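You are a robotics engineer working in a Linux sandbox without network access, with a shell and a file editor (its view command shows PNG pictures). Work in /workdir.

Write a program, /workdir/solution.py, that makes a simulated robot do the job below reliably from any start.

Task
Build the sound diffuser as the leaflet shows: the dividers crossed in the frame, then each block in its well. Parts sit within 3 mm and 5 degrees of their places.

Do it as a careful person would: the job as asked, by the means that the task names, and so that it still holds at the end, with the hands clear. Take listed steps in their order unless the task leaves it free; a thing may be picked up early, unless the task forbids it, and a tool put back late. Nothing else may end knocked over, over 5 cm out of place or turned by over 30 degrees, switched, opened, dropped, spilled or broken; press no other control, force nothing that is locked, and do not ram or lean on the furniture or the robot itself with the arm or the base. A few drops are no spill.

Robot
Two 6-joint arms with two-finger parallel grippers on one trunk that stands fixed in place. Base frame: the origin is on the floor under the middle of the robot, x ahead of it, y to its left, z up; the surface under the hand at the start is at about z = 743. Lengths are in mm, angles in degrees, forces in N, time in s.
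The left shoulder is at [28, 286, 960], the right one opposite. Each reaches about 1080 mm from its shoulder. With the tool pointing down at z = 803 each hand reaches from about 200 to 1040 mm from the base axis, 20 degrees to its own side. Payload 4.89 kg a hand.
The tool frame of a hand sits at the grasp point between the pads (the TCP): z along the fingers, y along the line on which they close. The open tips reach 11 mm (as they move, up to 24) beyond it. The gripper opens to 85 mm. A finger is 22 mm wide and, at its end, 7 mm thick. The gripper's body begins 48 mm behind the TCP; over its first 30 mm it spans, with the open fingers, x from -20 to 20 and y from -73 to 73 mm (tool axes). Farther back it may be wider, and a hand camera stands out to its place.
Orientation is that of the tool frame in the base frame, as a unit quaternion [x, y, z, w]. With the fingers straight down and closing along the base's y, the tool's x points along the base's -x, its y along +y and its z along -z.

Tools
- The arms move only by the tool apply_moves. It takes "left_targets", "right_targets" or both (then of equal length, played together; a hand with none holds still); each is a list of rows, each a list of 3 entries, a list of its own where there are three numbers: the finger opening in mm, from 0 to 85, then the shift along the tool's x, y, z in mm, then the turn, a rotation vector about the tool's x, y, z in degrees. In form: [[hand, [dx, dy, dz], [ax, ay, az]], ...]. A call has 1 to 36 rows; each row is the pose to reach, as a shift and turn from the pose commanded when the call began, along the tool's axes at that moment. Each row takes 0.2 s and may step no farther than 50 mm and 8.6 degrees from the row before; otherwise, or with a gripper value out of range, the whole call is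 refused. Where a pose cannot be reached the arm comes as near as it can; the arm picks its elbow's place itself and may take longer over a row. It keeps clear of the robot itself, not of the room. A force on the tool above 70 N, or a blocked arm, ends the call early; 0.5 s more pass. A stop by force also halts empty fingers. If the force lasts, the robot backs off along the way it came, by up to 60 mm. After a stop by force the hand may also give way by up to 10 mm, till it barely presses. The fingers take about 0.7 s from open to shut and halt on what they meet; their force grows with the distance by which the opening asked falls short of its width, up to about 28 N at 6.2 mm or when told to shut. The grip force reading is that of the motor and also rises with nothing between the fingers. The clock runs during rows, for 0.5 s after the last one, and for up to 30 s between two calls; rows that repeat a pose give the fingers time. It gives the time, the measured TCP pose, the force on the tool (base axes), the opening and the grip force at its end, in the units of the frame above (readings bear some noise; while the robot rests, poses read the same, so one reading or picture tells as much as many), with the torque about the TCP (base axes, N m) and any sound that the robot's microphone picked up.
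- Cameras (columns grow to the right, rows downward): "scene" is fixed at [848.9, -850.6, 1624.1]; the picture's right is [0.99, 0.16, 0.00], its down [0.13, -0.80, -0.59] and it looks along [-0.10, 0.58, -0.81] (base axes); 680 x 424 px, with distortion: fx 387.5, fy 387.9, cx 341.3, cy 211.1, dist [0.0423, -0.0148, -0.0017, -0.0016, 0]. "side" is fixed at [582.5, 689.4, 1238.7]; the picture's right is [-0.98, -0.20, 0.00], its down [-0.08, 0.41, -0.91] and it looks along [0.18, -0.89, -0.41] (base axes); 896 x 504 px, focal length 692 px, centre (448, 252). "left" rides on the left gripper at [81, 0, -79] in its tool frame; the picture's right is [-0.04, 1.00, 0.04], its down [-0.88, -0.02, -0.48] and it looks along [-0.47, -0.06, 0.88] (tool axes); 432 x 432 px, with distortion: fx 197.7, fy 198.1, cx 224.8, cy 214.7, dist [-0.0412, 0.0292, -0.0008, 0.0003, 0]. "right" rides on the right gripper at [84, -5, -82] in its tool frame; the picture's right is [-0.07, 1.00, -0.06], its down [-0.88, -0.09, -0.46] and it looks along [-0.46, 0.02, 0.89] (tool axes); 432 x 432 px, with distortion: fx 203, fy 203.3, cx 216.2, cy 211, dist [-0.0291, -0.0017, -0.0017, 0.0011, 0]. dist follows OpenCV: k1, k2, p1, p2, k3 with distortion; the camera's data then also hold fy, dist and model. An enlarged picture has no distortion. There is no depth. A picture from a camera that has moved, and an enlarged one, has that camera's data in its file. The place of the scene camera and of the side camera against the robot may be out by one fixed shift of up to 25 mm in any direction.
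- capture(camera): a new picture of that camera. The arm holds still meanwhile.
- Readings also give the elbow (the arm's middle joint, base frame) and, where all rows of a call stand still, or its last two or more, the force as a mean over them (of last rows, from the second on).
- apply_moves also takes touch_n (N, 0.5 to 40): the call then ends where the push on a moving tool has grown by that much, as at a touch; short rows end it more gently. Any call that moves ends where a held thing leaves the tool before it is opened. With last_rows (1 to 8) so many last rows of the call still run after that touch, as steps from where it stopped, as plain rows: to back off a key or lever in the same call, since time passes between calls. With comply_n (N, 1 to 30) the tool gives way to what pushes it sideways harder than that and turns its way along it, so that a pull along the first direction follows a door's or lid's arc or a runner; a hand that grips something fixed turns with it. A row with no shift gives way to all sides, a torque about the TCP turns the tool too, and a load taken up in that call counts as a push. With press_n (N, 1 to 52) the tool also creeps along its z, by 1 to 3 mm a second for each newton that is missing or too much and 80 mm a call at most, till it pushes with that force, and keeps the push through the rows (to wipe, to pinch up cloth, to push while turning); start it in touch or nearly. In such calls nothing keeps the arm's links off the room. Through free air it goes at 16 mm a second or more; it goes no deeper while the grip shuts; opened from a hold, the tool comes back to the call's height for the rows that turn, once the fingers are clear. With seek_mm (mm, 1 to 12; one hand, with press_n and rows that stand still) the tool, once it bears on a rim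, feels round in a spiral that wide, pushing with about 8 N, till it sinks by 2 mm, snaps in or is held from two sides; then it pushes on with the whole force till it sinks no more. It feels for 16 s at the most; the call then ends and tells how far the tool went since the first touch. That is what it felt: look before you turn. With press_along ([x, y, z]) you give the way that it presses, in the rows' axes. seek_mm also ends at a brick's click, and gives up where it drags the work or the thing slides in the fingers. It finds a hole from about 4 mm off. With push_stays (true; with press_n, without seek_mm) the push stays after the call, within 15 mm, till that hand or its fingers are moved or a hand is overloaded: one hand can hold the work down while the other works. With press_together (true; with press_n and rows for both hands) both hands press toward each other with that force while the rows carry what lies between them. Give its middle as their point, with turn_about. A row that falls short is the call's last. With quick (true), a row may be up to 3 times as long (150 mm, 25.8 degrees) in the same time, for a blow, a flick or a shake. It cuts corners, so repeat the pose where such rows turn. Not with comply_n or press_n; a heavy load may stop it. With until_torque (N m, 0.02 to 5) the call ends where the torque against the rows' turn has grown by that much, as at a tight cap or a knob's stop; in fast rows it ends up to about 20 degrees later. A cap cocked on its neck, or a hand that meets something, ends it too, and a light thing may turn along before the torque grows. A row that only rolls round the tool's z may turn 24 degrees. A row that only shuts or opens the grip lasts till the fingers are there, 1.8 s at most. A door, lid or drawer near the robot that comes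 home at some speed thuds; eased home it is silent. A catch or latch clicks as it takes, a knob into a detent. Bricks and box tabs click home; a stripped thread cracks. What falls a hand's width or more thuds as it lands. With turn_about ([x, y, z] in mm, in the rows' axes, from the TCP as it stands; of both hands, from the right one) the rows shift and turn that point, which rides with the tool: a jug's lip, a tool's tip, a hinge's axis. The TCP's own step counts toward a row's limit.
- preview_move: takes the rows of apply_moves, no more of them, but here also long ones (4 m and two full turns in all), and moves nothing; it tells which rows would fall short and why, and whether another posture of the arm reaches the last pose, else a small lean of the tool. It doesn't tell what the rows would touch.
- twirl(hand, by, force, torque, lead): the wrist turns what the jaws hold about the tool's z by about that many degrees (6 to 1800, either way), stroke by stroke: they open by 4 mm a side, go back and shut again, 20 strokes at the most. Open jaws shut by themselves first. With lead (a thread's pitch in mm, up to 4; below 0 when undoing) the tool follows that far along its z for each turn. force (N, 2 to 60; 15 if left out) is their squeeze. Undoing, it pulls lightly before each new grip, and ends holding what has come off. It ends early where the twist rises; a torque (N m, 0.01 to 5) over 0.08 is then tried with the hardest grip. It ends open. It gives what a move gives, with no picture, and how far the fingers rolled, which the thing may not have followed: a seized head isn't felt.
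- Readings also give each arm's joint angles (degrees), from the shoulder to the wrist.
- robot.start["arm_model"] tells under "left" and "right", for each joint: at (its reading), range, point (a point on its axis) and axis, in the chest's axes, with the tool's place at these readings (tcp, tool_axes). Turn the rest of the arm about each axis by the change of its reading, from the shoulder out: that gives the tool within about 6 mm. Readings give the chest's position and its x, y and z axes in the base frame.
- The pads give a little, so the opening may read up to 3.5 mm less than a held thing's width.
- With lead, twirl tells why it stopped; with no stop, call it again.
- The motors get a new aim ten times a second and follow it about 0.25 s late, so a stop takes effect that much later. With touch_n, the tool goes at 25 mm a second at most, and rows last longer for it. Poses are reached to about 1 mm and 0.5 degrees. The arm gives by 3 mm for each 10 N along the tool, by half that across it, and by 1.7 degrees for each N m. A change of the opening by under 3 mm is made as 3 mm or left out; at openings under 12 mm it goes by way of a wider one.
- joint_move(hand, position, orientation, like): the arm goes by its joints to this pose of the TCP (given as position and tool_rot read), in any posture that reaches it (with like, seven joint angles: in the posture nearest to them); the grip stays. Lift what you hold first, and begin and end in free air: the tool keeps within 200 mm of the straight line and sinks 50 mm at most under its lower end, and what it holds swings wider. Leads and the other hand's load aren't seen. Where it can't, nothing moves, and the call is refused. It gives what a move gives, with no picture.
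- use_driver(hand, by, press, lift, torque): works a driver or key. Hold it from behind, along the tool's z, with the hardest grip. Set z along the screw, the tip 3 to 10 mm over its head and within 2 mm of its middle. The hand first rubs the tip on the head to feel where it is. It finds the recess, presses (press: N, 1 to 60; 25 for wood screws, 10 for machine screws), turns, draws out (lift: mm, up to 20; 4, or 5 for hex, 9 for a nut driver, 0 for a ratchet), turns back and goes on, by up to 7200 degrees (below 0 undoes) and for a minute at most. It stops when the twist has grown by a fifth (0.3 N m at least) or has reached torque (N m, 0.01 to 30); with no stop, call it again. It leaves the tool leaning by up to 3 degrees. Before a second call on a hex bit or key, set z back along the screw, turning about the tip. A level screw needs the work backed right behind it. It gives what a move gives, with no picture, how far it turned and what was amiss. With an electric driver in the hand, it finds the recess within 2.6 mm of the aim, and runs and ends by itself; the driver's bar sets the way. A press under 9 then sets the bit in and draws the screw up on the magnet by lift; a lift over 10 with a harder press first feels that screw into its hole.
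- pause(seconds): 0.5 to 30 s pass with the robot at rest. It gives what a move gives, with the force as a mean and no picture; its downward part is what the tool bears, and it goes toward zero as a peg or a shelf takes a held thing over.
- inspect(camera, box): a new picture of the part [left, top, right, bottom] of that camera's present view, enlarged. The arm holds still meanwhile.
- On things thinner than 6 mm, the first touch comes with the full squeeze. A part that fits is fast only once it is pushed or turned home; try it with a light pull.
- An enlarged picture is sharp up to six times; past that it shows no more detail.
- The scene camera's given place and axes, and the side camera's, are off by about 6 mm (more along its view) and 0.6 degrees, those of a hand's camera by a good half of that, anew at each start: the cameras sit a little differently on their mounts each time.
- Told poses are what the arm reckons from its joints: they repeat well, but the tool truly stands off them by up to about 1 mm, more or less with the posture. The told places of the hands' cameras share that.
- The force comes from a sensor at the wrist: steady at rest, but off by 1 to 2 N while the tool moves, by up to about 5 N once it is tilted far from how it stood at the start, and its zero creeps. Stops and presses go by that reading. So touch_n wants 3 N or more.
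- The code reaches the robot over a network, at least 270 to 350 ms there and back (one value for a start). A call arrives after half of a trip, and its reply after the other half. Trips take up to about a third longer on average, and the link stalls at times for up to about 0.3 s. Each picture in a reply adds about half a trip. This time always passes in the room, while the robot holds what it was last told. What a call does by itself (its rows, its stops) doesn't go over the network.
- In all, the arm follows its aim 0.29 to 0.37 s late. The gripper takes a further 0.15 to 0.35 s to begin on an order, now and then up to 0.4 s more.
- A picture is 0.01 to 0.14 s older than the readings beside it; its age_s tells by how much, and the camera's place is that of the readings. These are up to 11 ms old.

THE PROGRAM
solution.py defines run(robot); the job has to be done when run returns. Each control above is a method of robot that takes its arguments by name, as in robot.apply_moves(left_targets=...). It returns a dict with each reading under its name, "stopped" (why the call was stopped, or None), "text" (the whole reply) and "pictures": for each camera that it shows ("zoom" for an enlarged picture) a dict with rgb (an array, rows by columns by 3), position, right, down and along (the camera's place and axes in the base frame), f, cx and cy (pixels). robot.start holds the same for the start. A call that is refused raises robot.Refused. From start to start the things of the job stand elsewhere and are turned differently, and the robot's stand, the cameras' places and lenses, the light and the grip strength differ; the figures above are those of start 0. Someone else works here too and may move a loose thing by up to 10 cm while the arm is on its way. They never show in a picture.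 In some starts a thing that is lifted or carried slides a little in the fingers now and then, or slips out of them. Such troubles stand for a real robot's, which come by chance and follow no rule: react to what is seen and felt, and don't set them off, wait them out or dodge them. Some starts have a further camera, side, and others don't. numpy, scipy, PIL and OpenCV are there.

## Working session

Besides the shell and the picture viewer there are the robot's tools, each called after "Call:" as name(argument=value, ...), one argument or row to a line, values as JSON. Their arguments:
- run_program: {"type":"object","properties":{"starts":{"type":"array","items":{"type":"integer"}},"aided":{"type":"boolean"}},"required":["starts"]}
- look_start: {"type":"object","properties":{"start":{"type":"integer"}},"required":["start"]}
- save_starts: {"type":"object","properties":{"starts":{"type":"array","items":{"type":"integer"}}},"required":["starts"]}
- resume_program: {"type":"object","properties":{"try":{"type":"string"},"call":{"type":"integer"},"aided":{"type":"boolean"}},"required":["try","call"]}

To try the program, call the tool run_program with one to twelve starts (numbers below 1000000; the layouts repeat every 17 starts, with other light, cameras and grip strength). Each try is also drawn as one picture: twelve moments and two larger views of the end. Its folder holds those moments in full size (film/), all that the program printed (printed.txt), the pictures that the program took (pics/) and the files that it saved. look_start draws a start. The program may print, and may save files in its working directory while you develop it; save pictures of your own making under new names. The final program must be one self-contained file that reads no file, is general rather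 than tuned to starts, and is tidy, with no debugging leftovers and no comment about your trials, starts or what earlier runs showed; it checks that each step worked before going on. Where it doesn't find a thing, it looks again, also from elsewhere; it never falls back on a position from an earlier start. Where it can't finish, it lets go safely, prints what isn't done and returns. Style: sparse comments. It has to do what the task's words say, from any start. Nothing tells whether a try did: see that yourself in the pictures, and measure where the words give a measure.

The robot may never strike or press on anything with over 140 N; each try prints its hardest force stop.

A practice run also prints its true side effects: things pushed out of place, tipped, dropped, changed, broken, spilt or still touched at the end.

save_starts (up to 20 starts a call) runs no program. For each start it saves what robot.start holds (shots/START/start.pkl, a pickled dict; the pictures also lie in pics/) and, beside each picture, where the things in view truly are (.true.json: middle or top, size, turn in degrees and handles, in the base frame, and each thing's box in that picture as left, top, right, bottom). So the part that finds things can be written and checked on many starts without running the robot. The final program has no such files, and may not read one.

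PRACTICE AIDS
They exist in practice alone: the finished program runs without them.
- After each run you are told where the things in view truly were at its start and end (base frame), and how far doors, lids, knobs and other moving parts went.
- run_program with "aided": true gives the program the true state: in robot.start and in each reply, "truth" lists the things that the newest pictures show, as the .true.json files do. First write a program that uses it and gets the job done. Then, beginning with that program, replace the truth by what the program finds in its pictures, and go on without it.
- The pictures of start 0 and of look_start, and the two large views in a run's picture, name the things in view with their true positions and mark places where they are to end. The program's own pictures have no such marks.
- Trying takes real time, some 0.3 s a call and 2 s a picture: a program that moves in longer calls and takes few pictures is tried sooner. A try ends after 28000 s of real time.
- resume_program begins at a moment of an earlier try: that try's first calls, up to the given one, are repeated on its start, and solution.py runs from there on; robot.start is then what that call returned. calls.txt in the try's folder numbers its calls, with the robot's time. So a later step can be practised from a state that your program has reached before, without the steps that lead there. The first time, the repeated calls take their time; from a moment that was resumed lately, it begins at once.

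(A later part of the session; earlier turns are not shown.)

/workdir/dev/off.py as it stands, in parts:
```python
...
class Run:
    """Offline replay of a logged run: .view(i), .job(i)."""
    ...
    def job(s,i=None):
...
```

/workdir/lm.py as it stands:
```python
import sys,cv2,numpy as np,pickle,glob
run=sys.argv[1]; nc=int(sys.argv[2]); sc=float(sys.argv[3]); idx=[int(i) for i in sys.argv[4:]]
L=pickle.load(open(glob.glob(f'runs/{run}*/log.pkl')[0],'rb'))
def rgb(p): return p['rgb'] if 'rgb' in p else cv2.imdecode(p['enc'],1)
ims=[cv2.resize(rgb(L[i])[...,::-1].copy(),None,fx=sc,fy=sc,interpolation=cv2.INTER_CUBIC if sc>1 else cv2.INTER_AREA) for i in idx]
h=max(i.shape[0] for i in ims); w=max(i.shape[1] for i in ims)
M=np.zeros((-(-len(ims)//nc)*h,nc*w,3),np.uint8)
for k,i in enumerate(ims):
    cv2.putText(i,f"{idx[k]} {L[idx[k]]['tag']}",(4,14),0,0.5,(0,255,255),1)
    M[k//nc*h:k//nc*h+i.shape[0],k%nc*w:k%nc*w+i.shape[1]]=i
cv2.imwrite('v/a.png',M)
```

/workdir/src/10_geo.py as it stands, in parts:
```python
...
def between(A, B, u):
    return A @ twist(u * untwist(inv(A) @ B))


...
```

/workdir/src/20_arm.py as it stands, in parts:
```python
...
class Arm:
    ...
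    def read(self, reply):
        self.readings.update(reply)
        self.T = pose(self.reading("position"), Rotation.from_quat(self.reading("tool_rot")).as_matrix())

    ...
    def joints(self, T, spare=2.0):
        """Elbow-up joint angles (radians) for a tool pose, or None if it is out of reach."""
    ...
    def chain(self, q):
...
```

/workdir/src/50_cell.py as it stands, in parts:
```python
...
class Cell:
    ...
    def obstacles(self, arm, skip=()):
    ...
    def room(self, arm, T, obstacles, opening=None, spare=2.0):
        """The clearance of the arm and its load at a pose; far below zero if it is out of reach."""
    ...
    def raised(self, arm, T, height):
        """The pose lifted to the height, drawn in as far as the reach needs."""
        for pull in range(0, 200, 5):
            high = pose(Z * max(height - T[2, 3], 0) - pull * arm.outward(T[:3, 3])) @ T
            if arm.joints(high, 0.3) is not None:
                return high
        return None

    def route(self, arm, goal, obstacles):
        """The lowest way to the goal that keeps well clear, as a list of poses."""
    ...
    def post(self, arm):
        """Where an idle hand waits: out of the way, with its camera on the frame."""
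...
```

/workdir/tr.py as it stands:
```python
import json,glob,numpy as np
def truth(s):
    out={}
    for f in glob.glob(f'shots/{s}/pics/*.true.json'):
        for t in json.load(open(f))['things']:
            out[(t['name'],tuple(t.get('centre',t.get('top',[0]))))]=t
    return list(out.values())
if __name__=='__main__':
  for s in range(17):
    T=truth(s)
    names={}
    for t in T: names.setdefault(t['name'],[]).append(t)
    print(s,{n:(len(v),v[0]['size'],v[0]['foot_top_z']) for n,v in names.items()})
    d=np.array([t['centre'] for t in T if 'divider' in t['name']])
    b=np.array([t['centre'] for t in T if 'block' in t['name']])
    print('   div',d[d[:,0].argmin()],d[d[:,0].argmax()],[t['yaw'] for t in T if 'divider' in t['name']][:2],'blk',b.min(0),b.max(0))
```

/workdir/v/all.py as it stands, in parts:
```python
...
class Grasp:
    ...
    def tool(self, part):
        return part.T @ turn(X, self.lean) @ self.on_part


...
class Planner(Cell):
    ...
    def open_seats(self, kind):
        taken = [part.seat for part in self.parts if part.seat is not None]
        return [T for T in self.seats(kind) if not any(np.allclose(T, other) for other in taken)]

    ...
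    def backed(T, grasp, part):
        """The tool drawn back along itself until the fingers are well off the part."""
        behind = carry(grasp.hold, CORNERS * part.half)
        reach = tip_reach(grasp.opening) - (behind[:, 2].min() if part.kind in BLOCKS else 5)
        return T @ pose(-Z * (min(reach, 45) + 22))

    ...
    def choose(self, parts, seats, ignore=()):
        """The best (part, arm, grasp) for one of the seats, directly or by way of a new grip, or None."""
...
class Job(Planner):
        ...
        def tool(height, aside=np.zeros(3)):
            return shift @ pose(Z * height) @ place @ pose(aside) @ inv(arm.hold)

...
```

Call:
run_program(
  starts=[1,5,6,7,8,9,10,11,12,13,14,15],
  aided=true,
)

```text
start 1: the program ran to its end; ended at 851 s after 547 calls; force stops 0; side effects: none; picture: runs/011_start1/film.png
truly, at the start (base frame, mm): upper divider middle [736.0, 327.0, 756.0], turned -91.0 degrees; upper divider middle [786.0, 319.0, 756.0], turned -93.0 degrees; upper divider middle [824.0, 309.0, 756.0], turned -93.0 degrees; lower divider middle [862.0, 315.0, 756.0], turned -93.0 degrees; lower divider middle [900.0, 314.0, 756.0], turned -93.0 degrees; lower divider middle [921.0, 307.0, 756.0], turned -93.0 degrees; short block middle [853.0, -177.0, 760.0], turned -27.0 degrees; short block middle [873.0, -106.0, 760.0], turned 161.0 degrees; short block middle [807.0, -334.0, 760.0], turned -53.0 degrees; short block middle [668.0, -115.0, 760.0], turned -5.0 degrees; medium block middle [741.0, -423.0, 772.0], turned -28.0 degrees; medium block middle [932.0, -328.0, 772.0], turned 44.0 degrees; medium block middle [646.0, -360.0, 772.0], turned 36.0 degrees; medium block middle [749.0, -199.0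, 772.0], turned 116.0 degrees; tall block middle [580.0, -97.0, 784.0], turned 43.0 degrees; tall block middle [1087.0, -343.0, 784.0], turned -26.0 degrees
truly, at the end (base frame, mm): upper divider middle [828.0, 96.0, 759.0], turned 177.0 degrees; upper divider middle [823.0, -2.0, 759.0], turned 177.0 degrees; upper divider middle [825.0, 46.0, 759.0], turned -3.0 degrees; lower divider middle [874.0, 44.0, 759.0], turned -93.0 degrees; lower divider middle [826.0, 47.0, 759.0], turned -93.0 degrees; lower divider middle [777.0, 49.0, 759.0], turned -93.0 degrees; short block middle [846.0, -27.0, 769.0], turned -3.0 degrees; short block middle [751.0, 26.0, 769.0], turned 177.0 degrees; short block middle [805.0, 121.0, 769.0], turned -3.0 degrees; short block middle [900.0, 67.0, 769.0], turned -3.0 degrees; medium block middle [800.0, 23.0, 781.0], turned -3.0 degrees; medium block middle [853.0, 118.0, 781.0], turned -3.0 degrees; medium block middle [754.0, 74.0, 781.0], turned 87.0 degrees; medium block middle [895.0, -30.0, 781.0], turned 87.0 degrees; tall block middle [848.0, 21.0, 793.0], turned 87.0 degrees; tall block middle [802.0, 72.0, 793.0], turned -3.0 degrees
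cpu 54 seated 18

start 5: the program ran to its end; ended at 102 s after 51 calls; force stops 0; side effects: none; picture: runs/011_start5/film.png
truly, at the start (base frame, mm): upper divider middle [618.0, 451.0, 767.0], turned -80.0 degrees; upper divider middle [672.0, 471.0, 767.0], turned -78.0 degrees; upper divider middle [711.0, 473.0, 767.0], turned -78.0 degrees; lower divider middle [750.0, 476.0, 767.0], turned -78.0 degrees; lower divider middle [786.0, 490.0, 767.0], turned -78.0 degrees; lower divider middle [835.0, 499.0, 767.0], turned -78.0 degrees; short block middle [983.0, -161.0, 771.0], turned 80.0 degrees; short block middle [931.0, 66.0, 771.0], turned 140.0 degrees; short block middle [782.0, -234.0, 771.0], turned -105.0 degrees; short block middle [873.0, -36.0, 771.0], turned 64.0 degrees; medium block middle [757.0, 18.0, 784.0], turned -164.0 degrees; medium block middle [875.0, -246.0, 784.0], turned 86.0 degrees; medium block middle [886.0, -112.0, 784.0], turned -165.0 degrees; medium block middle [532.0, 22.0, 784.0], turned 172.0 degrees; tall block middle [1052.0, 38.0, 796.0], turned -31.0 degrees; tall block middle [540.0, 162.0, 796.0], turned 62.0 degrees
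truly, at the end (base frame, mm): upper divider middle [618.0, 451.0, 767.0], turned -80.0 degrees; upper divider middle [672.0, 471.0, 767.0], turned -78.0 degrees; upper divider middle [711.0, 473.0, 767.0], turned -78.0 degrees; lower divider middle [750.0, 476.0, 767.0], turned -78.0 degrees; lower divider middle [786.0, 490.0, 767.0], turned -78.0 degrees; lower divider middle [835.0, 499.0, 767.0], turned -78.0 degrees; short block middle [983.0, -161.0, 771.0], turned 80.0 degrees; short block middle [931.0, 66.0, 771.0], turned 140.0 degrees; short block middle [782.0, -234.0, 771.0], turned -105.0 degrees; short block middle [873.0, -36.0, 771.0], turned 64.0 degrees; medium block middle [757.0, 18.0, 784.0], turned -164.0 degrees; medium block middle [875.0, -246.0, 784.0], turned 86.0 degrees; medium block middle [886.0, -112.0, 784.0], turned -165.0 degrees; medium block middle [532.0, 22.0, 784.0], turned 172.0 degrees; tall block middle [1052.0, 38.0, 796.0], turned -31.0 degrees; tall block middle [540.0, 162.0, 796.0], turned 62.0 degrees
the right arm has no free way
cpu 11 seated 0

start 6: the program ran to its end; ended at 325 s after 159 calls; force stops 0; side effects: none; picture: runs/011_start6/film.png
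truly, at the start (base frame, mm): upper divider middle [673.0, 286.0, 768.0], turned -77.0 degrees; upper divider middle [712.0, 295.0, 768.0], turned -77.0 degrees; upper divider middle [751.0, 303.0, 768.0], turned -77.0 degrees; lower divider middle [791.0, 312.0, 768.0], turned -77.0 degrees; lower divider middle [815.0, 320.0, 768.0], turned -80.0 degrees; lower divider middle [869.0, 330.0, 768.0], turned -77.0 degrees; short block middle [659.0, 35.0, 772.0], turned 15.0 degrees; short block middle [969.0, -354.0, 772.0], turned -10.0 degrees; short block middle [851.0, -165.0, 772.0], turned 8.0 degrees; short block middle [778.0, -172.0, 772.0], turned 8.0 degrees; medium block middle [839.0, -273.0, 786.0], turned 145.0 degrees; medium block middle [569.0, -174.0, 786.0], turned 158.0 degrees; medium block middle [791.0, -329.0, 786.0], turned -77.0 degrees; medium block middle [925.0, -267.0, 786.0], turned -75.0 degrees; tall block middle [992.0, -12.0, 799.0], turned -171.0 degrees; tall block middle [655.0, -48.0, 799.0], turned 155.0 degrees
truly, at the end (base frame, mm): upper divider middle [673.0, 286.0, 768.0], turned -77.0 degrees; upper divider middle [712.0, 295.0, 768.0], turned -77.0 degrees; upper divider middle [751.0, 303.0, 768.0], turned -77.0 degrees; lower divider middle [824.0, 43.0, 771.0], turned -77.0 degrees; lower divider middle [815.0, 322.0, 768.0], turned -79.0 degrees; lower divider middle [875.0, 55.0, 771.0], turned -77.0 degrees; short block middle [659.0, 35.0, 772.0], turned 15.0 degrees; short block middle [969.0, -354.0, 772.0], turned -10.0 degrees; short block middle [851.0, -165.0, 772.0], turned 8.0 degrees; short block middle [778.0, -172.0, 772.0], turned 8.0 degrees; medium block middle [839.0, -273.0, 786.0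], turned 145.0 degrees; medium block middle [569.0, -174.0, 786.0], turned 158.0 degrees; medium block middle [791.0, -329.0, 786.0], turned -77.0 degrees; medium block middle [925.0, -267.0, 786.0], turned -75.0 degrees; tall block middle [992.0, -12.0, 799.0], turned -171.0 degrees; tall block middle [655.0, -48.0, 799.0], turned 155.0 degrees
a lower part slipped from the fingers
cpu 33 seated 2

start 7: the program ran to its end; ended at 105 s after 51 calls; force stops 0; side effects: none; picture: runs/011_start7/film.png
truly, at the start (base frame, mm): upper divider middle [661.0, 407.0, 752.0], turned -82.0 degrees; upper divider middle [698.0, 406.0, 752.0], turned -83.0 degrees; upper divider middle [734.0, 417.0, 752.0], turned -82.0 degrees; lower divider middle [771.0, 422.0, 752.0], turned -82.0 degrees; lower divider middle [808.0, 427.0, 752.0], turned -82.0 degrees; lower divider middle [844.0, 432.0, 752.0], turned -82.0 degrees; short block middle [830.0, -49.0, 755.0], turned 100.0 degrees; short block middle [1059.0, -133.0, 755.0], turned -98.0 degrees; short block middle [796.0, -305.0, 755.0], turned 164.0 degrees; short block middle [924.0, 6.0, 755.0], turned 135.0 degrees; medium block middle [684.0, -253.0, 768.0], turned 11.0 degrees; medium block middle [618.0, 29.0, 768.0], turned -152.0 degrees; medium block middle [764.0, -106.0, 768.0], turned -89.0 degrees; medium block middle [616.0, -75.0, 768.0], turned -116.0 degrees; tall block middle [926.0, 88.0, 780.0], turned -79.0 degrees; tall block middle [746.0, -33.0, 780.0], turned 128.0 degrees
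truly, at the end (base frame, mm): upper divider middle [661.0, 407.0, 752.0], turned -82.0 degrees; upper divider middle [698.0, 406.0, 752.0], turned -83.0 degrees; upper divider middle [734.0, 417.0, 752.0], turned -82.0 degrees; lower divider middle [771.0, 422.0, 752.0], turned -82.0 degrees; lower divider middle [808.0, 427.0, 752.0], turned -82.0 degrees; lower divider middle [844.0, 432.0, 752.0], turned -82.0 degrees; short block middle [830.0, -49.0, 755.0], turned 100.0 degrees; short block middle [1059.0, -133.0, 755.0], turned -98.0 degrees; short block middle [796.0, -305.0, 755.0], turned 164.0 degrees; short block middle [924.0, 6.0, 755.0], turned 135.0 degrees; medium block middle [684.0, -253.0, 768.0], turned 11.0 degrees; medium block middle [618.0, 29.0, 768.0], turned -152.0 degrees; medium block middle [764.0, -106.0, 768.0], turned -89.0 degrees; medium block middle [616.0, -75.0, 768.0], turned -116.0 degrees; tall block middle [926.0, 88.0, 780.0], turned -79.0 degrees; tall block middle [746.0, -33.0, 780.0], turned 128.0 degrees
the right arm has no free way
cpu 11 seated 0

start 8: the program ran to its end; ended at 847 s after 527 calls; force stops 0; side effects: none; picture: runs/011_start8/film.png
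truly, at the start (base frame, mm): upper divider middle [928.0, 356.0, 765.0], turned -96.0 degrees; upper divider middle [820.0, 367.0, 765.0], turned -96.0 degrees; upper divider middle [953.0, 349.0, 765.0], turned -96.0 degrees; lower divider middle [906.0, 365.0, 765.0], turned -94.0 degrees; lower divider middle [760.0, 370.0, 765.0], turned -99.0 degrees; lower divider middle [856.0, 363.0, 765.0], turned -96.0 degrees; short block middle [702.0, 15.0, 769.0], turned -114.0 degrees; short block middle [885.0, -119.0, 769.0], turned 167.0 degrees; short block middle [891.0, -254.0, 769.0], turned 142.0 degrees; short block middle [725.0, -113.0, 769.0], turned -96.0 degrees; medium block middle [738.0, -367.0, 781.0], turned 178.0 degrees; medium block middle [693.0, 153.0, 781.0], turned -45.0 degrees; medium block middle [804.0, -166.0, 781.0], turned 79.0 degrees; medium block middle [786.0, -272.0, 781.0], turned 94.0 degrees; tall block middle [548.0, -367.0, 793.0], turned -54.0 degrees; tall block middle [994.0, 86.0, 793.0], turned 32.0 degrees
truly, at the end (base frame, mm): upper divider middle [839.0, 47.0, 768.0], turned 174.0 degrees; upper divider middle [843.0, 94.0, 768.0], turned -6.0 degrees; upper divider middle [848.0, 140.0, 768.0], turned 174.0 degrees; lower divider middle [796.0, 98.0, 768.0], turned -96.0 degrees; lower divider middle [889.0, 89.0, 768.0], turned -96.0 degrees; lower divider middle [843.0, 93.0, 768.0], turned -96.0 degrees; short block middle [915.0, 110.0, 778.0], turned -96.0 degrees; short block middle [771.0, 77.0, 778.0], turned 174.0 degrees; short block middle [826.0, 165.0, 778.0], turned 85.0 degrees; short block middle [859.0, 22.0, 778.0], turned -96.0 degrees; medium block middle [817.0, 73.0, 790.0], turned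 175.0 degrees; medium block middle [873.0, 161.0, 790.0], turned -5.0 degrees; medium block middle [775.0, 124.0, 790.0], turned 174.0 degrees; medium block middle [905.0, 16.0, 790.0], turned 84.0 degrees; tall block middle [864.0, 68.0, 802.0], turned -6.0 degrees; tall block middle [919.0, 156.0, 802.0], turned 84.0 degrees
cpu 53 seated 18

start 9: the program ran to its end; ended at 105 s after 51 calls; force stops 0; side effects: none; picture: runs/011_start9/film.png
truly, at the start (base frame, mm): upper divider middle [674.0, 36.0, 767.0], turned -86.0 degrees; upper divider middle [713.0, 39.0, 767.0], turned -86.0 degrees; upper divider middle [751.0, 42.0, 767.0], turned -86.0 degrees; lower divider middle [790.0, 44.0, 767.0], turned -86.0 degrees; lower divider middle [815.0, 29.0, 767.0], turned -86.0 degrees; lower divider middle [868.0, 50.0, 767.0], turned -86.0 degrees; short block middle [895.0, -707.0, 771.0], turned 13.0 degrees; short block middle [722.0, -745.0, 771.0], turned 28.0 degrees; short block middle [950.0, -355.0, 771.0], turned -103.0 degrees; short block middle [687.0, -561.0, 771.0], turned 96.0 degrees; medium block middle [663.0, -467.0, 784.0], turned 122.0 degrees; medium block middle [619.0, -147.0, 784.0], turned -38.0 degrees; medium block middle [890.0, -488.0, 784.0], turned -92.0 degrees; medium block middle [1039.0, -677.0, 784.0], turned 90.0 degrees; tall block middle [518.0, -361.0, 796.0], turned 134.0 degrees; tall block middle [853.0, -585.0, 796.0], turned -11.0 degrees
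truly, at the end (base frame, mm): upper divider middle [674.0, 36.0, 767.0], turned -86.0 degrees; upper divider middle [713.0, 39.0, 767.0], turned -86.0 degrees; upper divider middle [751.0, 42.0, 767.0], turned -86.0 degrees; lower divider middle [790.0, 44.0, 767.0], turned -86.0 degrees; lower divider middle [815.0, 29.0, 767.0], turned -86.0 degrees; lower divider middle [868.0, 50.0, 767.0], turned -86.0 degrees; short block middle [895.0, -707.0, 771.0], turned 13.0 degrees; short block middle [722.0, -745.0, 771.0], turned 28.0 degrees; short block middle [950.0, -355.0, 771.0], turned -103.0 degrees; short block middle [687.0, -561.0, 771.0], turned 96.0 degrees; medium block middle [663.0, -467.0, 784.0], turned 122.0 degrees; medium block middle [619.0, -147.0, 784.0], turned -38.0 degrees; medium block middle [890.0, -488.0, 784.0], turned -92.0 degrees; medium block middle [1039.0, -677.0, 784.0], turned 90.0 degrees; tall block middle [518.0, -361.0, 796.0], turned 134.0 degrees; tall block middle [853.0, -585.0, 796.0], turned -11.0 degrees
the left arm has no free way
cpu 12 seated 0

start 10: the program ran to its end; ended at 840 s after 519 calls; force stops 0; side effects: none; picture: runs/011_start10/film.png
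truly, at the start (base frame, mm): upper divider middle [728.0, 281.0, 760.0], turned -90.0 degrees; upper divider middle [901.0, 280.0, 760.0], turned 91.0 degrees; upper divider middle [927.0, 280.0, 760.0], turned 90.0 degrees; lower divider middle [847.0, 280.0, 760.0], turned -90.0 degrees; lower divider middle [755.0, 267.0, 760.0], turned 90.0 degrees; lower divider middle [807.0, 267.0, 760.0], turned 89.0 degrees; short block middle [615.0, -52.0, 765.0], turned 55.0 degrees; short block middle [941.0, -456.0, 765.0], turned -160.0 degrees; short block middle [854.0, -363.0, 765.0], turned -91.0 degrees; short block middle [632.0, -366.0, 765.0], turned -67.0 degrees; medium block middle [947.0, -342.0, 778.0], turned -8.0 degrees; medium block middle [646.0, -239.0, 778.0], turned 95.0 degrees; medium block middle [943.0, -241.0, 778.0], turned -111.0 degrees; medium block middle [859.0, -170.0, 778.0], turned 21.0 degrees; tall block middle [795.0, -321.0, 791.0], turned 176.0 degrees; tall block middle [793.0, -164.0, 791.0], turned 110.0 degrees
truly, at the end (base frame, mm): upper divider middle [820.0, 10.0, 764.0], turned 0.0 degrees; upper divider middle [820.0, -41.0, 764.0], turned 180.0 degrees; upper divider middle [820.0, 61.0, 764.0], turned 0.0 degrees; lower divider middle [872.0, 10.0, 764.0], turned 90.0 degrees; lower divider middle [769.0, 11.0, 764.0], turned 90.0 degrees; lower divider middle [820.0, 10.0, 764.0], turned 90.0 degrees; short block middle [897.0, 35.0, 774.0], turned 90.0 degrees; short block middle [795.0, 87.0, 774.0], turned 180.0 degrees; short block middle [845.0, -66.0, 774.0], turned -90.0 degrees; short block middle [744.0, -15.0, 774.0], turned 0.0 degrees; medium block middle [744.0, 36.0, 787.0], turned 90.0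 degrees; medium block middle [847.0, 87.0, 787.0], turned 180.0 degrees; medium block middle [795.0, -15.0, 787.0], turned -90.0 degrees; medium block middle [897.0, -67.0, 787.0], turned -1.0 degrees; tall block middle [743.0, -66.0, 800.0], turned 180.0 degrees; tall block middle [846.0, -15.0, 800.0], turned 89.0 degrees
cpu 52 seated 18

start 11: the program ran to its end; ended at 837 s after 513 calls; force stops 0; side effects: none; picture: runs/011_start11/film.png
truly, at the start (base frame, mm): upper divider middle [971.0, 47.0, 770.0], turned 76.0 degrees; upper divider middle [832.0, 82.0, 770.0], turned -104.0 degrees; upper divider middle [936.0, 56.0, 770.0], turned 76.0 degrees; lower divider middle [902.0, 65.0, 770.0], turned -104.0 degrees; lower divider middle [868.0, 77.0, 770.0], turned 76.0 degrees; lower divider middle [780.0, 94.0, 770.0], turned 75.0 degrees; short block middle [779.0, -348.0, 773.0], turned 78.0 degrees; short block middle [797.0, -526.0, 773.0], turned -166.0 degrees; short block middle [897.0, -533.0, 773.0], turned -70.0 degrees; short block middle [547.0, -176.0, 773.0], turned -147.0 degrees; medium block middle [881.0, -347.0, 785.0], turned -44.0 degrees; medium block middle [914.0, -443.0, 785.0], turned 142.0 degrees; medium block middle [687.0, -615.0, 785.0], turned 40.0 degrees; medium block middle [995.0, -560.0, 785.0], turned -122.0 degrees; tall block middle [463.0, -490.0, 797.0], turned -22.0 degrees; tall block middle [537.0, -336.0, 797.0], turned -129.0 degrees
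truly, at the end (base frame, mm): upper divider middle [825.0, -146.0, 772.0], turned -14.0 degrees; upper divider middle [814.0, -192.0, 772.0], turned 166.0 degrees; upper divider middle [802.0, -237.0, 772.0], turned -14.0 degrees; lower divider middle [769.0, -180.0, 772.0], turned -104.0 degrees; lower divider middle [814.0, -191.0, 772.0], turned 76.0 degrees; lower divider middle [859.0, -203.0, 772.0], turned 76.0 degrees; short block middle [887.0, -186.0, 782.0], turned 76.0 degrees; short block middle [808.0, -118.0, 782.0], turned 166.0 degrees; short block middle [741.0, -197.0, 782.0], turned -14.0 degrees; short block middle [819.0, -265.0, 782.0], turned 166.0 degrees; medium block middle [864.0, -276.0, 794.0], turned -14.0 degrees; medium block middle [853.0, -129.0, 794.0], turned 166.0 degrees; medium block middle [786.0, -208.0, 794.0], turned 76.0 degrees; medium block middle [752.0, -152.0, 794.0], turned -14.0 degrees; tall block middle [729.0, -242.0, 806.0], turned -14.0 degrees; tall block middle [898.0, -141.0, 806.0], turned 166.0 degrees
cpu 53 seated 18

start 12: the program ran to its end; ended at 319 s after 172 calls; force stops 0; side effects: none; picture: runs/011_start12/film.png
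truly, at the start (base frame, mm): upper divider middle [792.0, 313.0, 767.0], turned -98.0 degrees; upper divider middle [901.0, 297.0, 767.0], turned 82.0 degrees; upper divider middle [973.0, 286.0, 767.0], turned 82.0 degrees; lower divider middle [829.0, 307.0, 767.0], turned 82.0 degrees; lower divider middle [937.0, 291.0, 767.0], turned -98.0 degrees; lower divider middle [866.0, 312.0, 767.0], turned 82.0 degrees; short block middle [675.0, 250.0, 770.0], turned 161.0 degrees; short block middle [888.0, -457.0, 770.0], turned 148.0 degrees; short block middle [751.0, -338.0, 770.0], turned 97.0 degrees; short block middle [585.0, -414.0, 770.0], turned 123.0 degrees; medium block middle [863.0, -123.0, 783.0], turned -4.0 degrees; medium block middle [872.0, -287.0, 783.0], turned 149.0 degrees; medium block middle [643.0, -46.0, 783.0], turned -33.0 degrees; medium block middle [720.0, -449.0, 783.0], turned -4.0 degrees; tall block middle [617.0, -285.0, 795.0], turned 105.0 degrees; tall block middle [698.0, -205.0, 795.0], turned 168.0 degrees
truly, at the end (base frame, mm): upper divider middle [792.0, 313.0, 767.0], turned -98.0 degrees; upper divider middle [901.0, 297.0, 767.0], turned 82.0 degrees; upper divider middle [973.0, 286.0, 767.0], turned 82.0 degrees; lower divider middle [885.0, 26.0, 770.0], turned 82.0 degrees; lower divider middle [838.0, 33.0, 770.0], turned -99.0 degrees; lower divider middle [867.0, 316.0, 767.0], turned 82.0 degrees; short block middle [675.0, 250.0, 770.0], turned 161.0 degrees; short block middle [888.0, -457.0, 770.0], turned 148.0 degrees; short block middle [751.0, -338.0, 770.0], turned 97.0 degrees; short block middle [585.0, -414.0, 770.0], turned 123.0 degrees; medium block middle [863.0, -123.0, 783.0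], turned -4.0 degrees; medium block middle [872.0, -287.0, 783.0], turned 149.0 degrees; medium block middle [643.0, -46.0, 783.0], turned -33.0 degrees; medium block middle [720.0, -449.0, 783.0], turned -4.0 degrees; tall block middle [617.0, -285.0, 795.0], turned 105.0 degrees; tall block middle [698.0, -205.0, 795.0], turned 168.0 degrees
a lower part slipped from the fingers
cpu 32 seated 2

start 13: the program ran to its end; ended at 57 s after 29 calls; force stops 0; side effects: none; picture: runs/011_start13/film.png
truly, at the start (base frame, mm): upper divider middle [768.0, 462.0, 752.0], turned -99.0 degrees; upper divider middle [806.0, 425.0, 752.0], turned -94.0 degrees; upper divider middle [864.0, 437.0, 752.0], turned -97.0 degrees; lower divider middle [891.0, 427.0, 752.0], turned -97.0 degrees; lower divider middle [943.0, 427.0, 752.0], turned -97.0 degrees; lower divider middle [983.0, 423.0, 752.0], turned -97.0 degrees; short block middle [878.0, -41.0, 756.0], turned 46.0 degrees; short block middle [791.0, -209.0, 756.0], turned 152.0 degrees; short block middle [595.0, 130.0, 756.0], turned -136.0 degrees; short block middle [1064.0, -115.0, 756.0], turned -90.0 degrees; medium block middle [581.0, -224.0, 769.0], turned 162.0 degrees; medium block middle [781.0, -81.0, 769.0], turned -52.0 degrees; medium block middle [955.0, 0.0, 769.0], turned 56.0 degrees; medium block middle [944.0, -231.0, 769.0], turned 142.0 degrees; tall block middle [699.0, -47.0, 782.0], turned 168.0 degrees; tall block middle [564.0, -23.0, 782.0], turned -28.0 degrees
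truly, at the end (base frame, mm): upper divider middle [768.0, 462.0, 752.0], turned -99.0 degrees; upper divider middle [806.0, 425.0, 752.0], turned -94.0 degrees; upper divider middle [864.0, 437.0, 752.0], turned -97.0 degrees; lower divider middle [891.0, 427.0, 752.0], turned -97.0 degrees; lower divider middle [943.0, 427.0, 752.0], turned -97.0 degrees; lower divider middle [983.0, 423.0, 752.0], turned -97.0 degrees; short block middle [878.0, -41.0, 756.0], turned 46.0 degrees; short block middle [791.0, -209.0, 756.0], turned 152.0 degrees; short block middle [595.0, 130.0, 756.0], turned -136.0 degrees; short block middle [1064.0, -115.0, 756.0], turned -90.0 degrees; medium block middle [581.0, -224.0, 769.0], turned 162.0 degrees; medium block middle [781.0, -81.0, 769.0], turned -52.0 degrees; medium block middle [955.0, 0.0, 769.0], turned 56.0 degrees; medium block middle [944.0, -231.0, 769.0], turned 142.0 degrees; tall block middle [699.0, -47.0, 782.0], turned 168.0 degrees; tall block middle [564.0, -23.0, 782.0], turned -28.0 degrees
the right arm has no free way
cpu 6 seated 0

start 14: the program ran to its end; ended at 696 s after 415 calls; force stops 0; side effects: none; picture: runs/011_start14/film.png
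truly, at the start (base frame, mm): upper divider middle [688.0, 322.0, 753.0], turned -84.0 degrees; upper divider middle [740.0, 338.0, 753.0], turned -86.0 degrees; upper divider middle [765.0, 334.0, 753.0], turned -86.0 degrees; lower divider middle [800.0, 352.0, 753.0], turned -87.0 degrees; lower divider middle [839.0, 329.0, 753.0], turned -85.0 degrees; lower divider middle [888.0, 349.0, 753.0], turned -86.0 degrees; short block middle [778.0, -187.0, 757.0], turned 173.0 degrees; short block middle [615.0, 81.0, 757.0], turned -65.0 degrees; short block middle [890.0, -195.0, 757.0], turned 75.0 degrees; short block middle [871.0, -75.0, 757.0], turned 66.0 degrees; medium block middle [1069.0, -369.0, 769.0], turned 29.0 degrees; medium block middle [966.0, 10.0, 769.0], turned 69.0 degrees; medium block middle [744.0, -91.0, 769.0], turned 133.0 degrees; medium block middle [850.0, -333.0, 769.0], turned -160.0 degrees; tall block middle [708.0, -332.0, 782.0], turned -35.0 degrees; tall block middle [880.0, -430.0, 782.0], turned -166.0 degrees
truly, at the end (base frame, mm): upper divider middle [810.0, 72.0, 756.0], turned 4.0 degrees; upper divider middle [807.0, 120.0, 756.0], turned -176.0 degrees; upper divider middle [813.0, 24.0, 756.0], turned -176.0 degrees; lower divider middle [858.0, 76.0, 756.0], turned -86.0 degrees; lower divider middle [810.0, 72.0, 756.0], turned -86.0 degrees; lower divider middle [762.0, 69.0, 756.0], turned -86.0 degrees; short block middle [838.0, 3.0, 766.0], turned -176.0 degrees; short block middle [880.0, 101.0, 766.0], turned -86.0 degrees; short block middle [780.0, 143.0, 766.0], turned 94.0 degrees; short block middle [739.0, 43.0, 766.0], turned 94.0 degrees; medium block middle [1069.0, -369.0, 769.0],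 turned 29.0 degrees; medium block middle [887.0, 6.0, 778.0], turned 94.0 degrees; medium block middle [828.0, 146.0, 778.0], turned -176.0 degrees; medium block middle [787.0, 47.0, 778.0], turned -176.0 degrees; tall block middle [708.0, -332.0, 782.0], turned -35.0 degrees; tall block middle [880.0, -430.0, 782.0], turned -166.0 degrees
the right arm has no free way
cpu 50 seated 13

start 15: the program ran to its end; ended at 539 s after 337 calls; force stops 0; side effects: df upper1 is still touched; picture: runs/011_start15/film.png
truly, at the start (base frame, mm): upper divider middle [772.0, 322.0, 751.0], turned 92.0 degrees; upper divider middle [926.0, 327.0, 751.0], turned -88.0 degrees; upper divider middle [811.0, 324.0, 751.0], turned -88.0 degrees; lower divider middle [849.0, 325.0, 751.0], turned -88.0 degrees; lower divider middle [888.0, 326.0, 751.0], turned -88.0 degrees; lower divider middle [734.0, 321.0, 751.0], turned 92.0 degrees; short block middle [735.0, -96.0, 755.0], turned 56.0 degrees; short block middle [717.0, -237.0, 755.0], turned -37.0 degrees; short block middle [853.0, -330.0, 755.0], turned -18.0 degrees; short block middle [1033.0, -275.0, 755.0], turned -157.0 degrees; medium block middle [905.0, -109.0, 768.0], turned 56.0 degrees; medium block middle [593.0, -403.0, 768.0], turned 8.0 degrees; medium block middle [1011.0, -380.0, 768.0], turned 24.0 degrees; medium block middle [714.0, -343.0, 768.0], turned 7.0 degrees; tall block middle [609.0, -250.0, 781.0], turned -165.0 degrees; tall block middle [679.0, 42.0, 781.0], turned -144.0 degrees
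truly, at the end (base frame, mm): upper divider middle [834.0, 55.0, 754.0], turned 2.0 degrees; upper divider middle [833.0, 105.0, 798.0], turned -178.0 degrees; upper divider middle [835.0, 4.0, 754.0], turned -178.0 degrees; lower divider middle [833.0, 54.0, 754.0], turned -88.0 degrees; lower divider middle [883.0, 56.0, 754.0], turned -88.0 degrees; lower divider middle [784.0, 53.0, 754.0], turned 92.0 degrees; short block middle [735.0, -96.0, 755.0], turned 56.0 degrees; short block middle [717.0, -237.0, 755.0], turned -37.0 degrees; short block middle [853.0, -330.0, 755.0], turned -18.0 degrees; short block middle [1033.0, -275.0, 755.0], turned -157.0 degrees; medium block middle [905.0, -109.0, 768.0], turned 56.0 degrees; medium block middle [593.0, -403.0, 768.0], turned 8.0 degrees; medium block middle [1011.0, -380.0, 768.0], turned 24.0 degrees; medium block middle [714.0, -343.0, 768.0], turned 7.0 degrees; tall block middle [609.0, -250.0, 781.0], turned -165.0 degrees; tall block middle [679.0, 42.0, 781.0], turned -144.0 degrees
a upper part does not go into its place
cpu 45 seated 5
```

```bash
cd /workdir && for s in 1 6 8 10 11 12 14 15; do echo -n "$s: "; grep -hE "BLOCK|far off|reloc" runs/011_start$s/notes.txt | cut -c8-60 | awk '{$1="";$2="";printf "%s;", $0}' | cut -c1-330; echo; done; for s in 6 12; do tail -9 runs/011_start$s/notes.txt | cut -c1-230; done; grep -E "placed" runs/011_start15/notes.txt | cut -c1-90;  grep -E "  off" runs/011_start15/notes.txt | tail -31 | head -12| cut -c1-90
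```

```text
1:   BLOCKED 1 14.87;  BLOCKED 2 14.88;  BLOCKED 1 16.43;  BLOCKED 1 15.04;  BLOCKED 2 18.06;

6: 
8:   relocate [0.79 0.26 0.32];

10: 
11:   BLOCKED 1 15.41;  BLOCKED 2 14.26;  BLOCKED 3 14.53;  BLOCKED 4 14.75;

12: 
14:   BLOCKED 1 15.07;  relocate [0.76 0.22 0.18];

15:   BLOCKED 1 21.82;  BLOCKED 2 20.55;  BLOCKED 1 3.3;  BLOCKED 2 3.55;  BLOCKED 3 3.32;  BLOCKED 4 3.49;  BLOCKED 5 5.33;  BLOCKED 6 4.98;  BLOCKED 7 2.95;  BLOCKED 8 5.9;  BLOCKED 9 4.59;  BLOCKED 10 4.0;  BLOCKED 11 4.37;  BLOCKED 12 4.09;  BLOCKED 13 3.27;  BLOCKED 14 3.82;  BLOCKED 15 4.09;  BLOCKED 16 4.63;  BLOCKED 17 3.79;

 303.3 c146 p65   off [ 0.09  0.09  0.43  0.03  0.04 -0.15] [-0.7  0.   2.4]
 308.3 c150 p67  frame right 0.89 [ 0.35  0.74 -0.46 -0.    0.01 -0.06]
 308.3 c150 p67  placed 0.91 [ 0.02 -0.01  0.29 -0.42 -0.07 -0.04]
 312.9 c152 p68 pick lower left [815.1  320.44 768.4 ] share 0.96 moved [-0.11 -0.01  0.58  0.   -0.    0.03] lean 0 cost 0.0
 318.4 c154 p68  down None [-0.26  0.18 -0.28  0.   -0.   -0.2 ] [-0.2  0.4  0.1] [ -4.6  47.4   0.   75.4 122.8  90.  -83.9]
 321.9 c156 p68  shut 5.1 20.1 [-0.29  0.4   0.28] [-0.06 -0.03 -0.01] [-0.28  0.28 -0.38  0.   -0.   -0.04]
 323.7 c157 p68   !! {'stopped': 'stopped in row 5 (left hand): the held thing left the tool; the commanded pose is now the measured one', 'stopped in row 5 (left hand)': 'the held thing left the tool; the commanded pose is now th
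 323.7 c157 p68  lifted stopped in row 5 (left hand): the held thing left the tool; the commanded pose is now the measured one 0.0 [-0.2  0.3 -0.1] [-0.06 -0.05 -0.01]
 323.7 c157 p68 TROUBLE a lower part slipped from the fingers
 298.8 c159 p72   off [-0.26  0.05  0.15 -0.11  0.15 -0.06] [ 0.  -0.1  1.4]
 303.4 c163 p74  frame right 0.98 [ 0.59 -0.14 -0.01 -0.02 -0.01 -0.  ]
 303.4 c163 p74  placed 0.96 [-0.28  0.23  0.23  0.04 -0.1  -0.16]
 307.8 c165 p75 pick lower left [866.93 311.95 768.35] share 0.97 moved [ 0.09  0.03 -0.74 -0.   -0.   -0.08] lean 0 cost 0.0
 313.0 c167 p75  down None [ 0.06  0.19 -0.15 -0.14  0.33  0.19] [ 0.3 -0.1 -0.3] [  -3.4   55.3    0.    60.1  115.5   90.3 -101.6]
 316.3 c169 p75  shut 4.8 28.8 [-0.02 -0.27 -0.5 ] [0.03 0.   0.04] [ 0.17  0.28 -0.25  0.15 -0.17  0.03]
 318.1 c170 p75   !! {'stopped': 'stopped in row 5 (left hand): the held thing left the tool; the commanded pose is now the measured one', 'stopped in row 5 (left hand)': 'the held thing left the tool; the commanded pose is now th
 318.1 c170 p75  lifted stopped in row 5 (left hand): the held thing left the tool; the commanded pose is now the measured one 0.0 [-0.1 -0.2 -0.9] [ 0.03 -0.01  0.03]
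 318.1 c170 p75 TROUBLE a lower part slipped from the fingers
 183.0 c89 p38  placed 0.86 [-0.38 -0.04  0.43 -0.12 -0.17 -0.13]
 217.8 c113 p50  placed 0.83 [ 0.06 -0.35  0.3  -0.16 -0.1  -0.13]
 262.3 c145 p66  placed 0.78 [ 0.02 -0.41 -0.03 -0.24 -0.01  0.  ]
 316.4 c181 p84  placed 0.68 [-0.52  0.82 -0.44  0.83  0.16  0.04]
 353.0 c205 p96  placed 0.75 [-0.28  0.35  0.03  1.41  0.16  0.06]
 348.3 c201 p94   off [-0.42 -0.59  0.68  0.01  0.16 -0.1 ] [-0.8  1.1  3. ]
 374.0 c217 p101   off [ 0.44 -0.26 44.27  0.11 -0.58 -0.17] [ 0.4  0.7 -0.2]
 377.4 c221 p104   off [ 0.24  0.41 37.47  0.09 -0.21 -0.2 ] [-0.3 -0.3 -0.4]
 385.2 c225 p106   off [-0.5  -0.25  1.22  0.17  1.17 -0.14] [-1.2  0.5  2.3]
 390.2 c229 p108   off [-0.46 -0.37  1.55 -0.14  1.13 -0.1 ] [-0.4 -0.5  0.2]
 394.4 c233 p110   off [-0.37 -0.38  4.5  -0.08  0.22 -0.05] [-1.8  0.3 -1.6]
 402.5 c237 p112   off [ 0.02 -0.31  1.13 -0.03  1.24 -0.08] [-1.9  0.3  4.2]
 407.5 c241 p114   off [-1.33  0.2   1.42 -0.41  1.16  0.05] [-1.6  0.   1.1]
 411.8 c245 p116   off [-0.04 -0.53  3.71 -0.09  0.91  0.13] [-3.7  0.3 -0.9]
 416.2 c249 p118   off [-0.4  -0.08  5.85 -0.56  0.65  0.11] [-2.5  0.4 -2.1]
 423.8 c253 p120   off [-0.27 -0.3   4.37 -0.58 -0.33  0.1 ] [-1.3  0.4 -1.2]
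 428.5 c257 p122   off [-0.48 -0.86  1.37 -0.43  0.88  0.08] [-0.8  0.6 -0.5]
```

```bash
cd /workdir && awk '$1>270 && $1<318' runs/011_start15/notes.txt | grep -v '!!' | cut -c1-100 | tail -24; python3 lm.py 011_start15 3 1.0 84 103 104 105 106 102
```

```text
 282.1 c155 p69  frame left 0.95 [-0.05 -0.19  0.58 -0.    0.   -0.01]
 282.1 c156 p70  frame right 0.86 [ 1.34 -0.35  0.71  0.    0.01 -0.01]
 282.1 c157 p71  hold2 0.80 [-0.02  0.03  1.15 -0.04  0.21  0.  ] gap 5.1
 282.1 c157 p71   off [ 0.52  0.24 42.83  0.05  0.1   0.22] [ 0.1  0.  -0.2]
 285.5 c159 p72  frame left 0.94 [-0.02 -0.33  0.45 -0.   -0.    0.  ]
 285.5 c160 p73  frame right 0.88 [ 1.25 -0.44  0.82  0.01  0.01 -0.01]
 285.5 c161 p74  hold2 0.82 [-0.02 -0.02 -0.03 -0.04  0.06  0.03] gap 5.1
 285.5 c161 p74   off [ 0.53  0.17 37.39  0.1   0.15  0.19] [-0.6  0.1 -0.3]
 292.1 c164 p75  frame right 0.81 [ 1.27 -0.5   0.72  0.    0.01 -0.03]
 292.1 c165 p76  hold2 0.81 [ 0.45 -0.03 -0.33 -0.14 -4.25 -0.01] gap 5.1
 292.1 c165 p76   off [-0.09 -0.36 14.11  0.27 -4.33  0.19] [-1.7 -0.2 -1.2]
 292.1 c165 p76  BLOCKED 1 21.82
 297.6 c168 p77  frame right 0.92 [ 1.16 -0.53  0.8   0.01  0.01 -0.02]
 297.6 c169 p78  hold2 0.87 [ 0.35 -0.02  0.15 -0.03 -4.2  -0.03] gap 5.1
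 297.6 c169 p78   off [-0.14  0.08 12.07 -0.13 -4.77  0.25] [-0.3 -0.1 -3.5]
 297.6 c169 p78  BLOCKED 2 20.55
 302.9 c172 p79  frame right 0.76 [ 1.83 -0.24  0.23 -0.02  0.02 -0.05]
 302.9 c173 p80  hold2 0.89 [ 0.48  0.02 -0.79  0.01 -2.61  0.04] gap 5.1
 302.9 c173 p80   off [ 0.4   0.18 15.58 -0.12 -2.51  0.16] [-0.9  0.2 -1.3]
 311.7 c176 p81  frame right 0.91 [ 1.66 -0.27  0.36 -0.01  0.01 -0.  ]
 311.7 c177 p82  hold2 0.92 [ 0.04 -0.03  0.44  0.    0.11  0.05] gap 5.1
 311.7 c177 p82   off [0.69 0.26 0.7  0.06 0.05 0.03] [-1.5  0.5  2.8]
 316.4 c181 p84  frame right 0.81 [ 1.75 -0.24  0.32 -0.01  0.02 -0.03]
 316.4 c181 p84  placed 0.68 [-0.52  0.82 -0.44  0.83  0.16  0.04]
```

View /workdir/v/a.png

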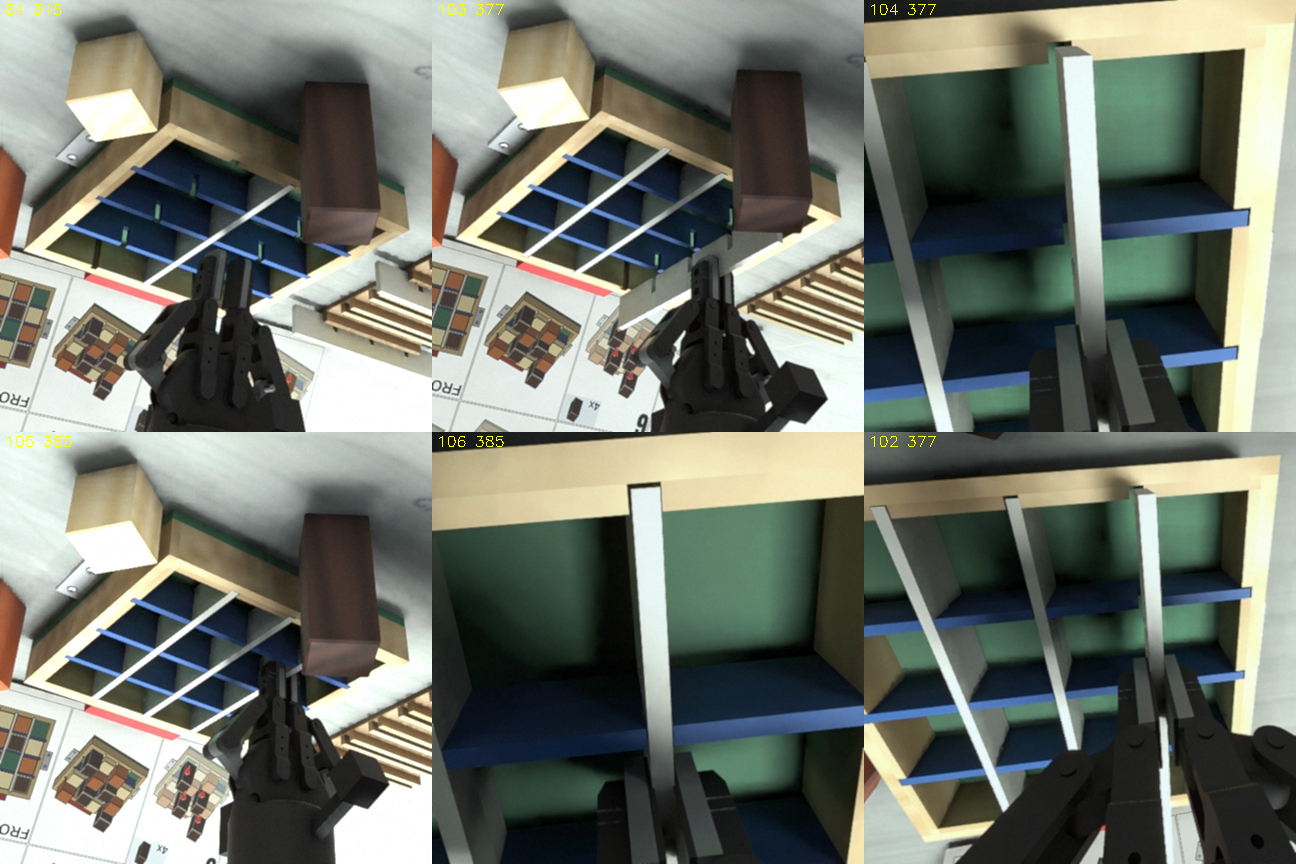

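```bash
cd /workdir && cat > dev/t6.py <<'E'
exec(open('/workdir/dev/off.py').read())
for s in (5,7,9,13,14):
    c=Run(f'011_start{s}').job();a=c.arms[s!=9]
    for b in c.arms: b.aim=b.T
    if s==14:
        p,a,g=c.choose([p for p in c.parts if p.kind=='medium' and p.seat is None],c.open_seats('medium'));G=c.backed(g.tool(p),g,p)
    else: G=c.post(a)
    O=c.obstacles(a)
    print(s,a.T[:3,3],G[:3,3],np.degrees(a.joints(a.T,0.01)),np.degrees(a.joints(G,0.01)),c.room(a,a.T,O),c.room(a,G,O,spare=0.01),c.route(a,G,O) is None)
    for h in (0,130,230,360):
        st=[c.raised(a,T,c.table+h) for T in (a.T,G)]
        if any(T is None for T in st): print('  none');continue
        q0,q1=(a.joints(T,0.3) for T in st);print('  ',[int(c.room(a,a.chain(q)[0],O,spare=0.001)) for q in np.linspace(q0,q1,14)],[int(c.room(a,between(st[1],G,u),O,spare=0.001)) for u in (.2,.5,.8)])
E
python3 dev/t6.py; tail -4 runs/011_start14/notes.txt | cut -c1-150
```

```text
5 [ 839.1  -66.9 1038.1] [ 450.1 -420.  1060. ] [15.4  59.8  14.47 -0.04 -0.11 60.79] [-43.88 -22.34 123.7   11.43  34.28 109.75] 40.0 40.0 True
   [40, 40, 40, 40, 21, 3, 40, 9, 23, 40, 40, 40, 40, 40] [40, 40, 40]
   [40, 40, 40, 40, 21, 3, 40, 9, 23, 40, 40, 40, 40, 40] [40, 40, 40]
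   [40, 40, 40, 40, 21, 3, 40, 9, 23, 40, 40, 40, 40, 40] [40, 40, 40]
   [40, 40, 40, 40, 28, 29, 40, 20, 40, 40, 40, 40, 40, 40] [40, 40, 40]
7 [ 830.8 -106.7 1029. ] [ 450.  -420.  1060.1] [12.81 51.23 32.23 -0.06  0.15 59.62] [-42.5  -23.34 124.21   7.91  32.35 104.56] 40.0 40.0 True
   [40, 40, 40, 40, 40, 26, 38, 40, 38, 40, 40, 40, 40, 40] [40, 40, 40]
   [40, 40, 40, 40, 40, 26, 38, 40, 38, 40, 40, 40, 40, 40] [40, 40, 40]
   [40, 40, 40, 40, 40, 26, 38, 40, 38, 40, 40, 40, 40, 40] [40, 40, 40]
   [40, 40, 40, 40, 40, 22, 26, 40, 34, 40, 40, 40, 40, 40] [40, 40, 40]
9 [ 814.3   56.6 1041.5] [ 449.9  219.8 1060. ] [-16.52  53.08  26.93  -0.15   0.06 -60.98] [  6.14 -23.35 129.87 -16.95 -26.11 -55.3 ] 40.0 40.0 True
   [40, 40, 40, 40, 40, 40, 40, 26, 12, 0, 31, 40, 40, 40] [40, 40, 40]
   [40, 40, 40, 40, 40, 40, 40, 26, 12, 0, 31, 40, 40, 40] [40, 40, 40]
   [40, 40, 40, 40, 40, 40, 40, 26, 12, 0, 31, 40, 40, 40] [40, 40, 40]
   [40, 40, 40, 40, 40, 40, 40, 27, 12, 0, 28, 40, 40, 40] [40, 40, 40]
13 [ 449.5 -419.8 1060.3] [ 450.1 -419.9 1060. ] [-44.01 -25.11 126.01   6.86  34.35 101.9 ] [-43.84 -24.95 125.94   6.74  34.2  101.87] 39.06215313251977 38.450830519761325 False
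   [39, 39, 38, 38, 38, 38, 38, 38, 38, 38, 38, 38, 38, 38] [38, 38, 38]
   [39, 39, 38, 38, 38, 38, 38, 38, 38, 38, 38, 38, 38, 38] [38, 38, 38]
   [39, 39, 38, 38, 38, 38, 38, 38, 38, 38, 38, 38, 38, 38] [38, 38, 38]
   [39, 39, 38, 38, 38, 38, 38, 38, 38, 38, 38, 38, 38, 38] [38, 38, 38]
14 [ 450.  -420.1 1060. ] [1046.17 -381.6   849.66] [-41.95 -25.48 126.06   3.41  31.56  96.58] [ -9.34  72.28  25.74 -19.99  15.33  36.  ] 40.0 27.605369560485258 True
   [40, 40, 40, 40, 36, 4, 2, -24, -68, -60, -46, -26, -1, 27] [27, 27, 27]
   [40, 40, 40, 40, 36, 5, 3, -23, -67, -59, -45, -26, -1, 27] [27, 27, 27]
   [40, 40, 40, 40, 30, 1, 0, -31, -71, -62, -47, -27, -2, 27] [27, 27, 27]
   [40, 40, 40, 40, 40, 25, 27, 15, -29, -42, -30, -12, 9, 35] [33, 31, 29]
 684.4 c408 p196   off [-0.51 -0.54  0.22 -0.04 -0.09  0.1 ] [0.4 1.2 1.6]
 689.1 c412 p198  frame right 0.87 [-0.16 -0.28 -0.13  0.01 -0.   -0.  ]
 689.1 c412 p198  placed 0.91 [-0.21 -0.36  0.1   0.03 -0.    0.13]
 694.7 c413 p198 TROUBLE the right arm has no free way
```

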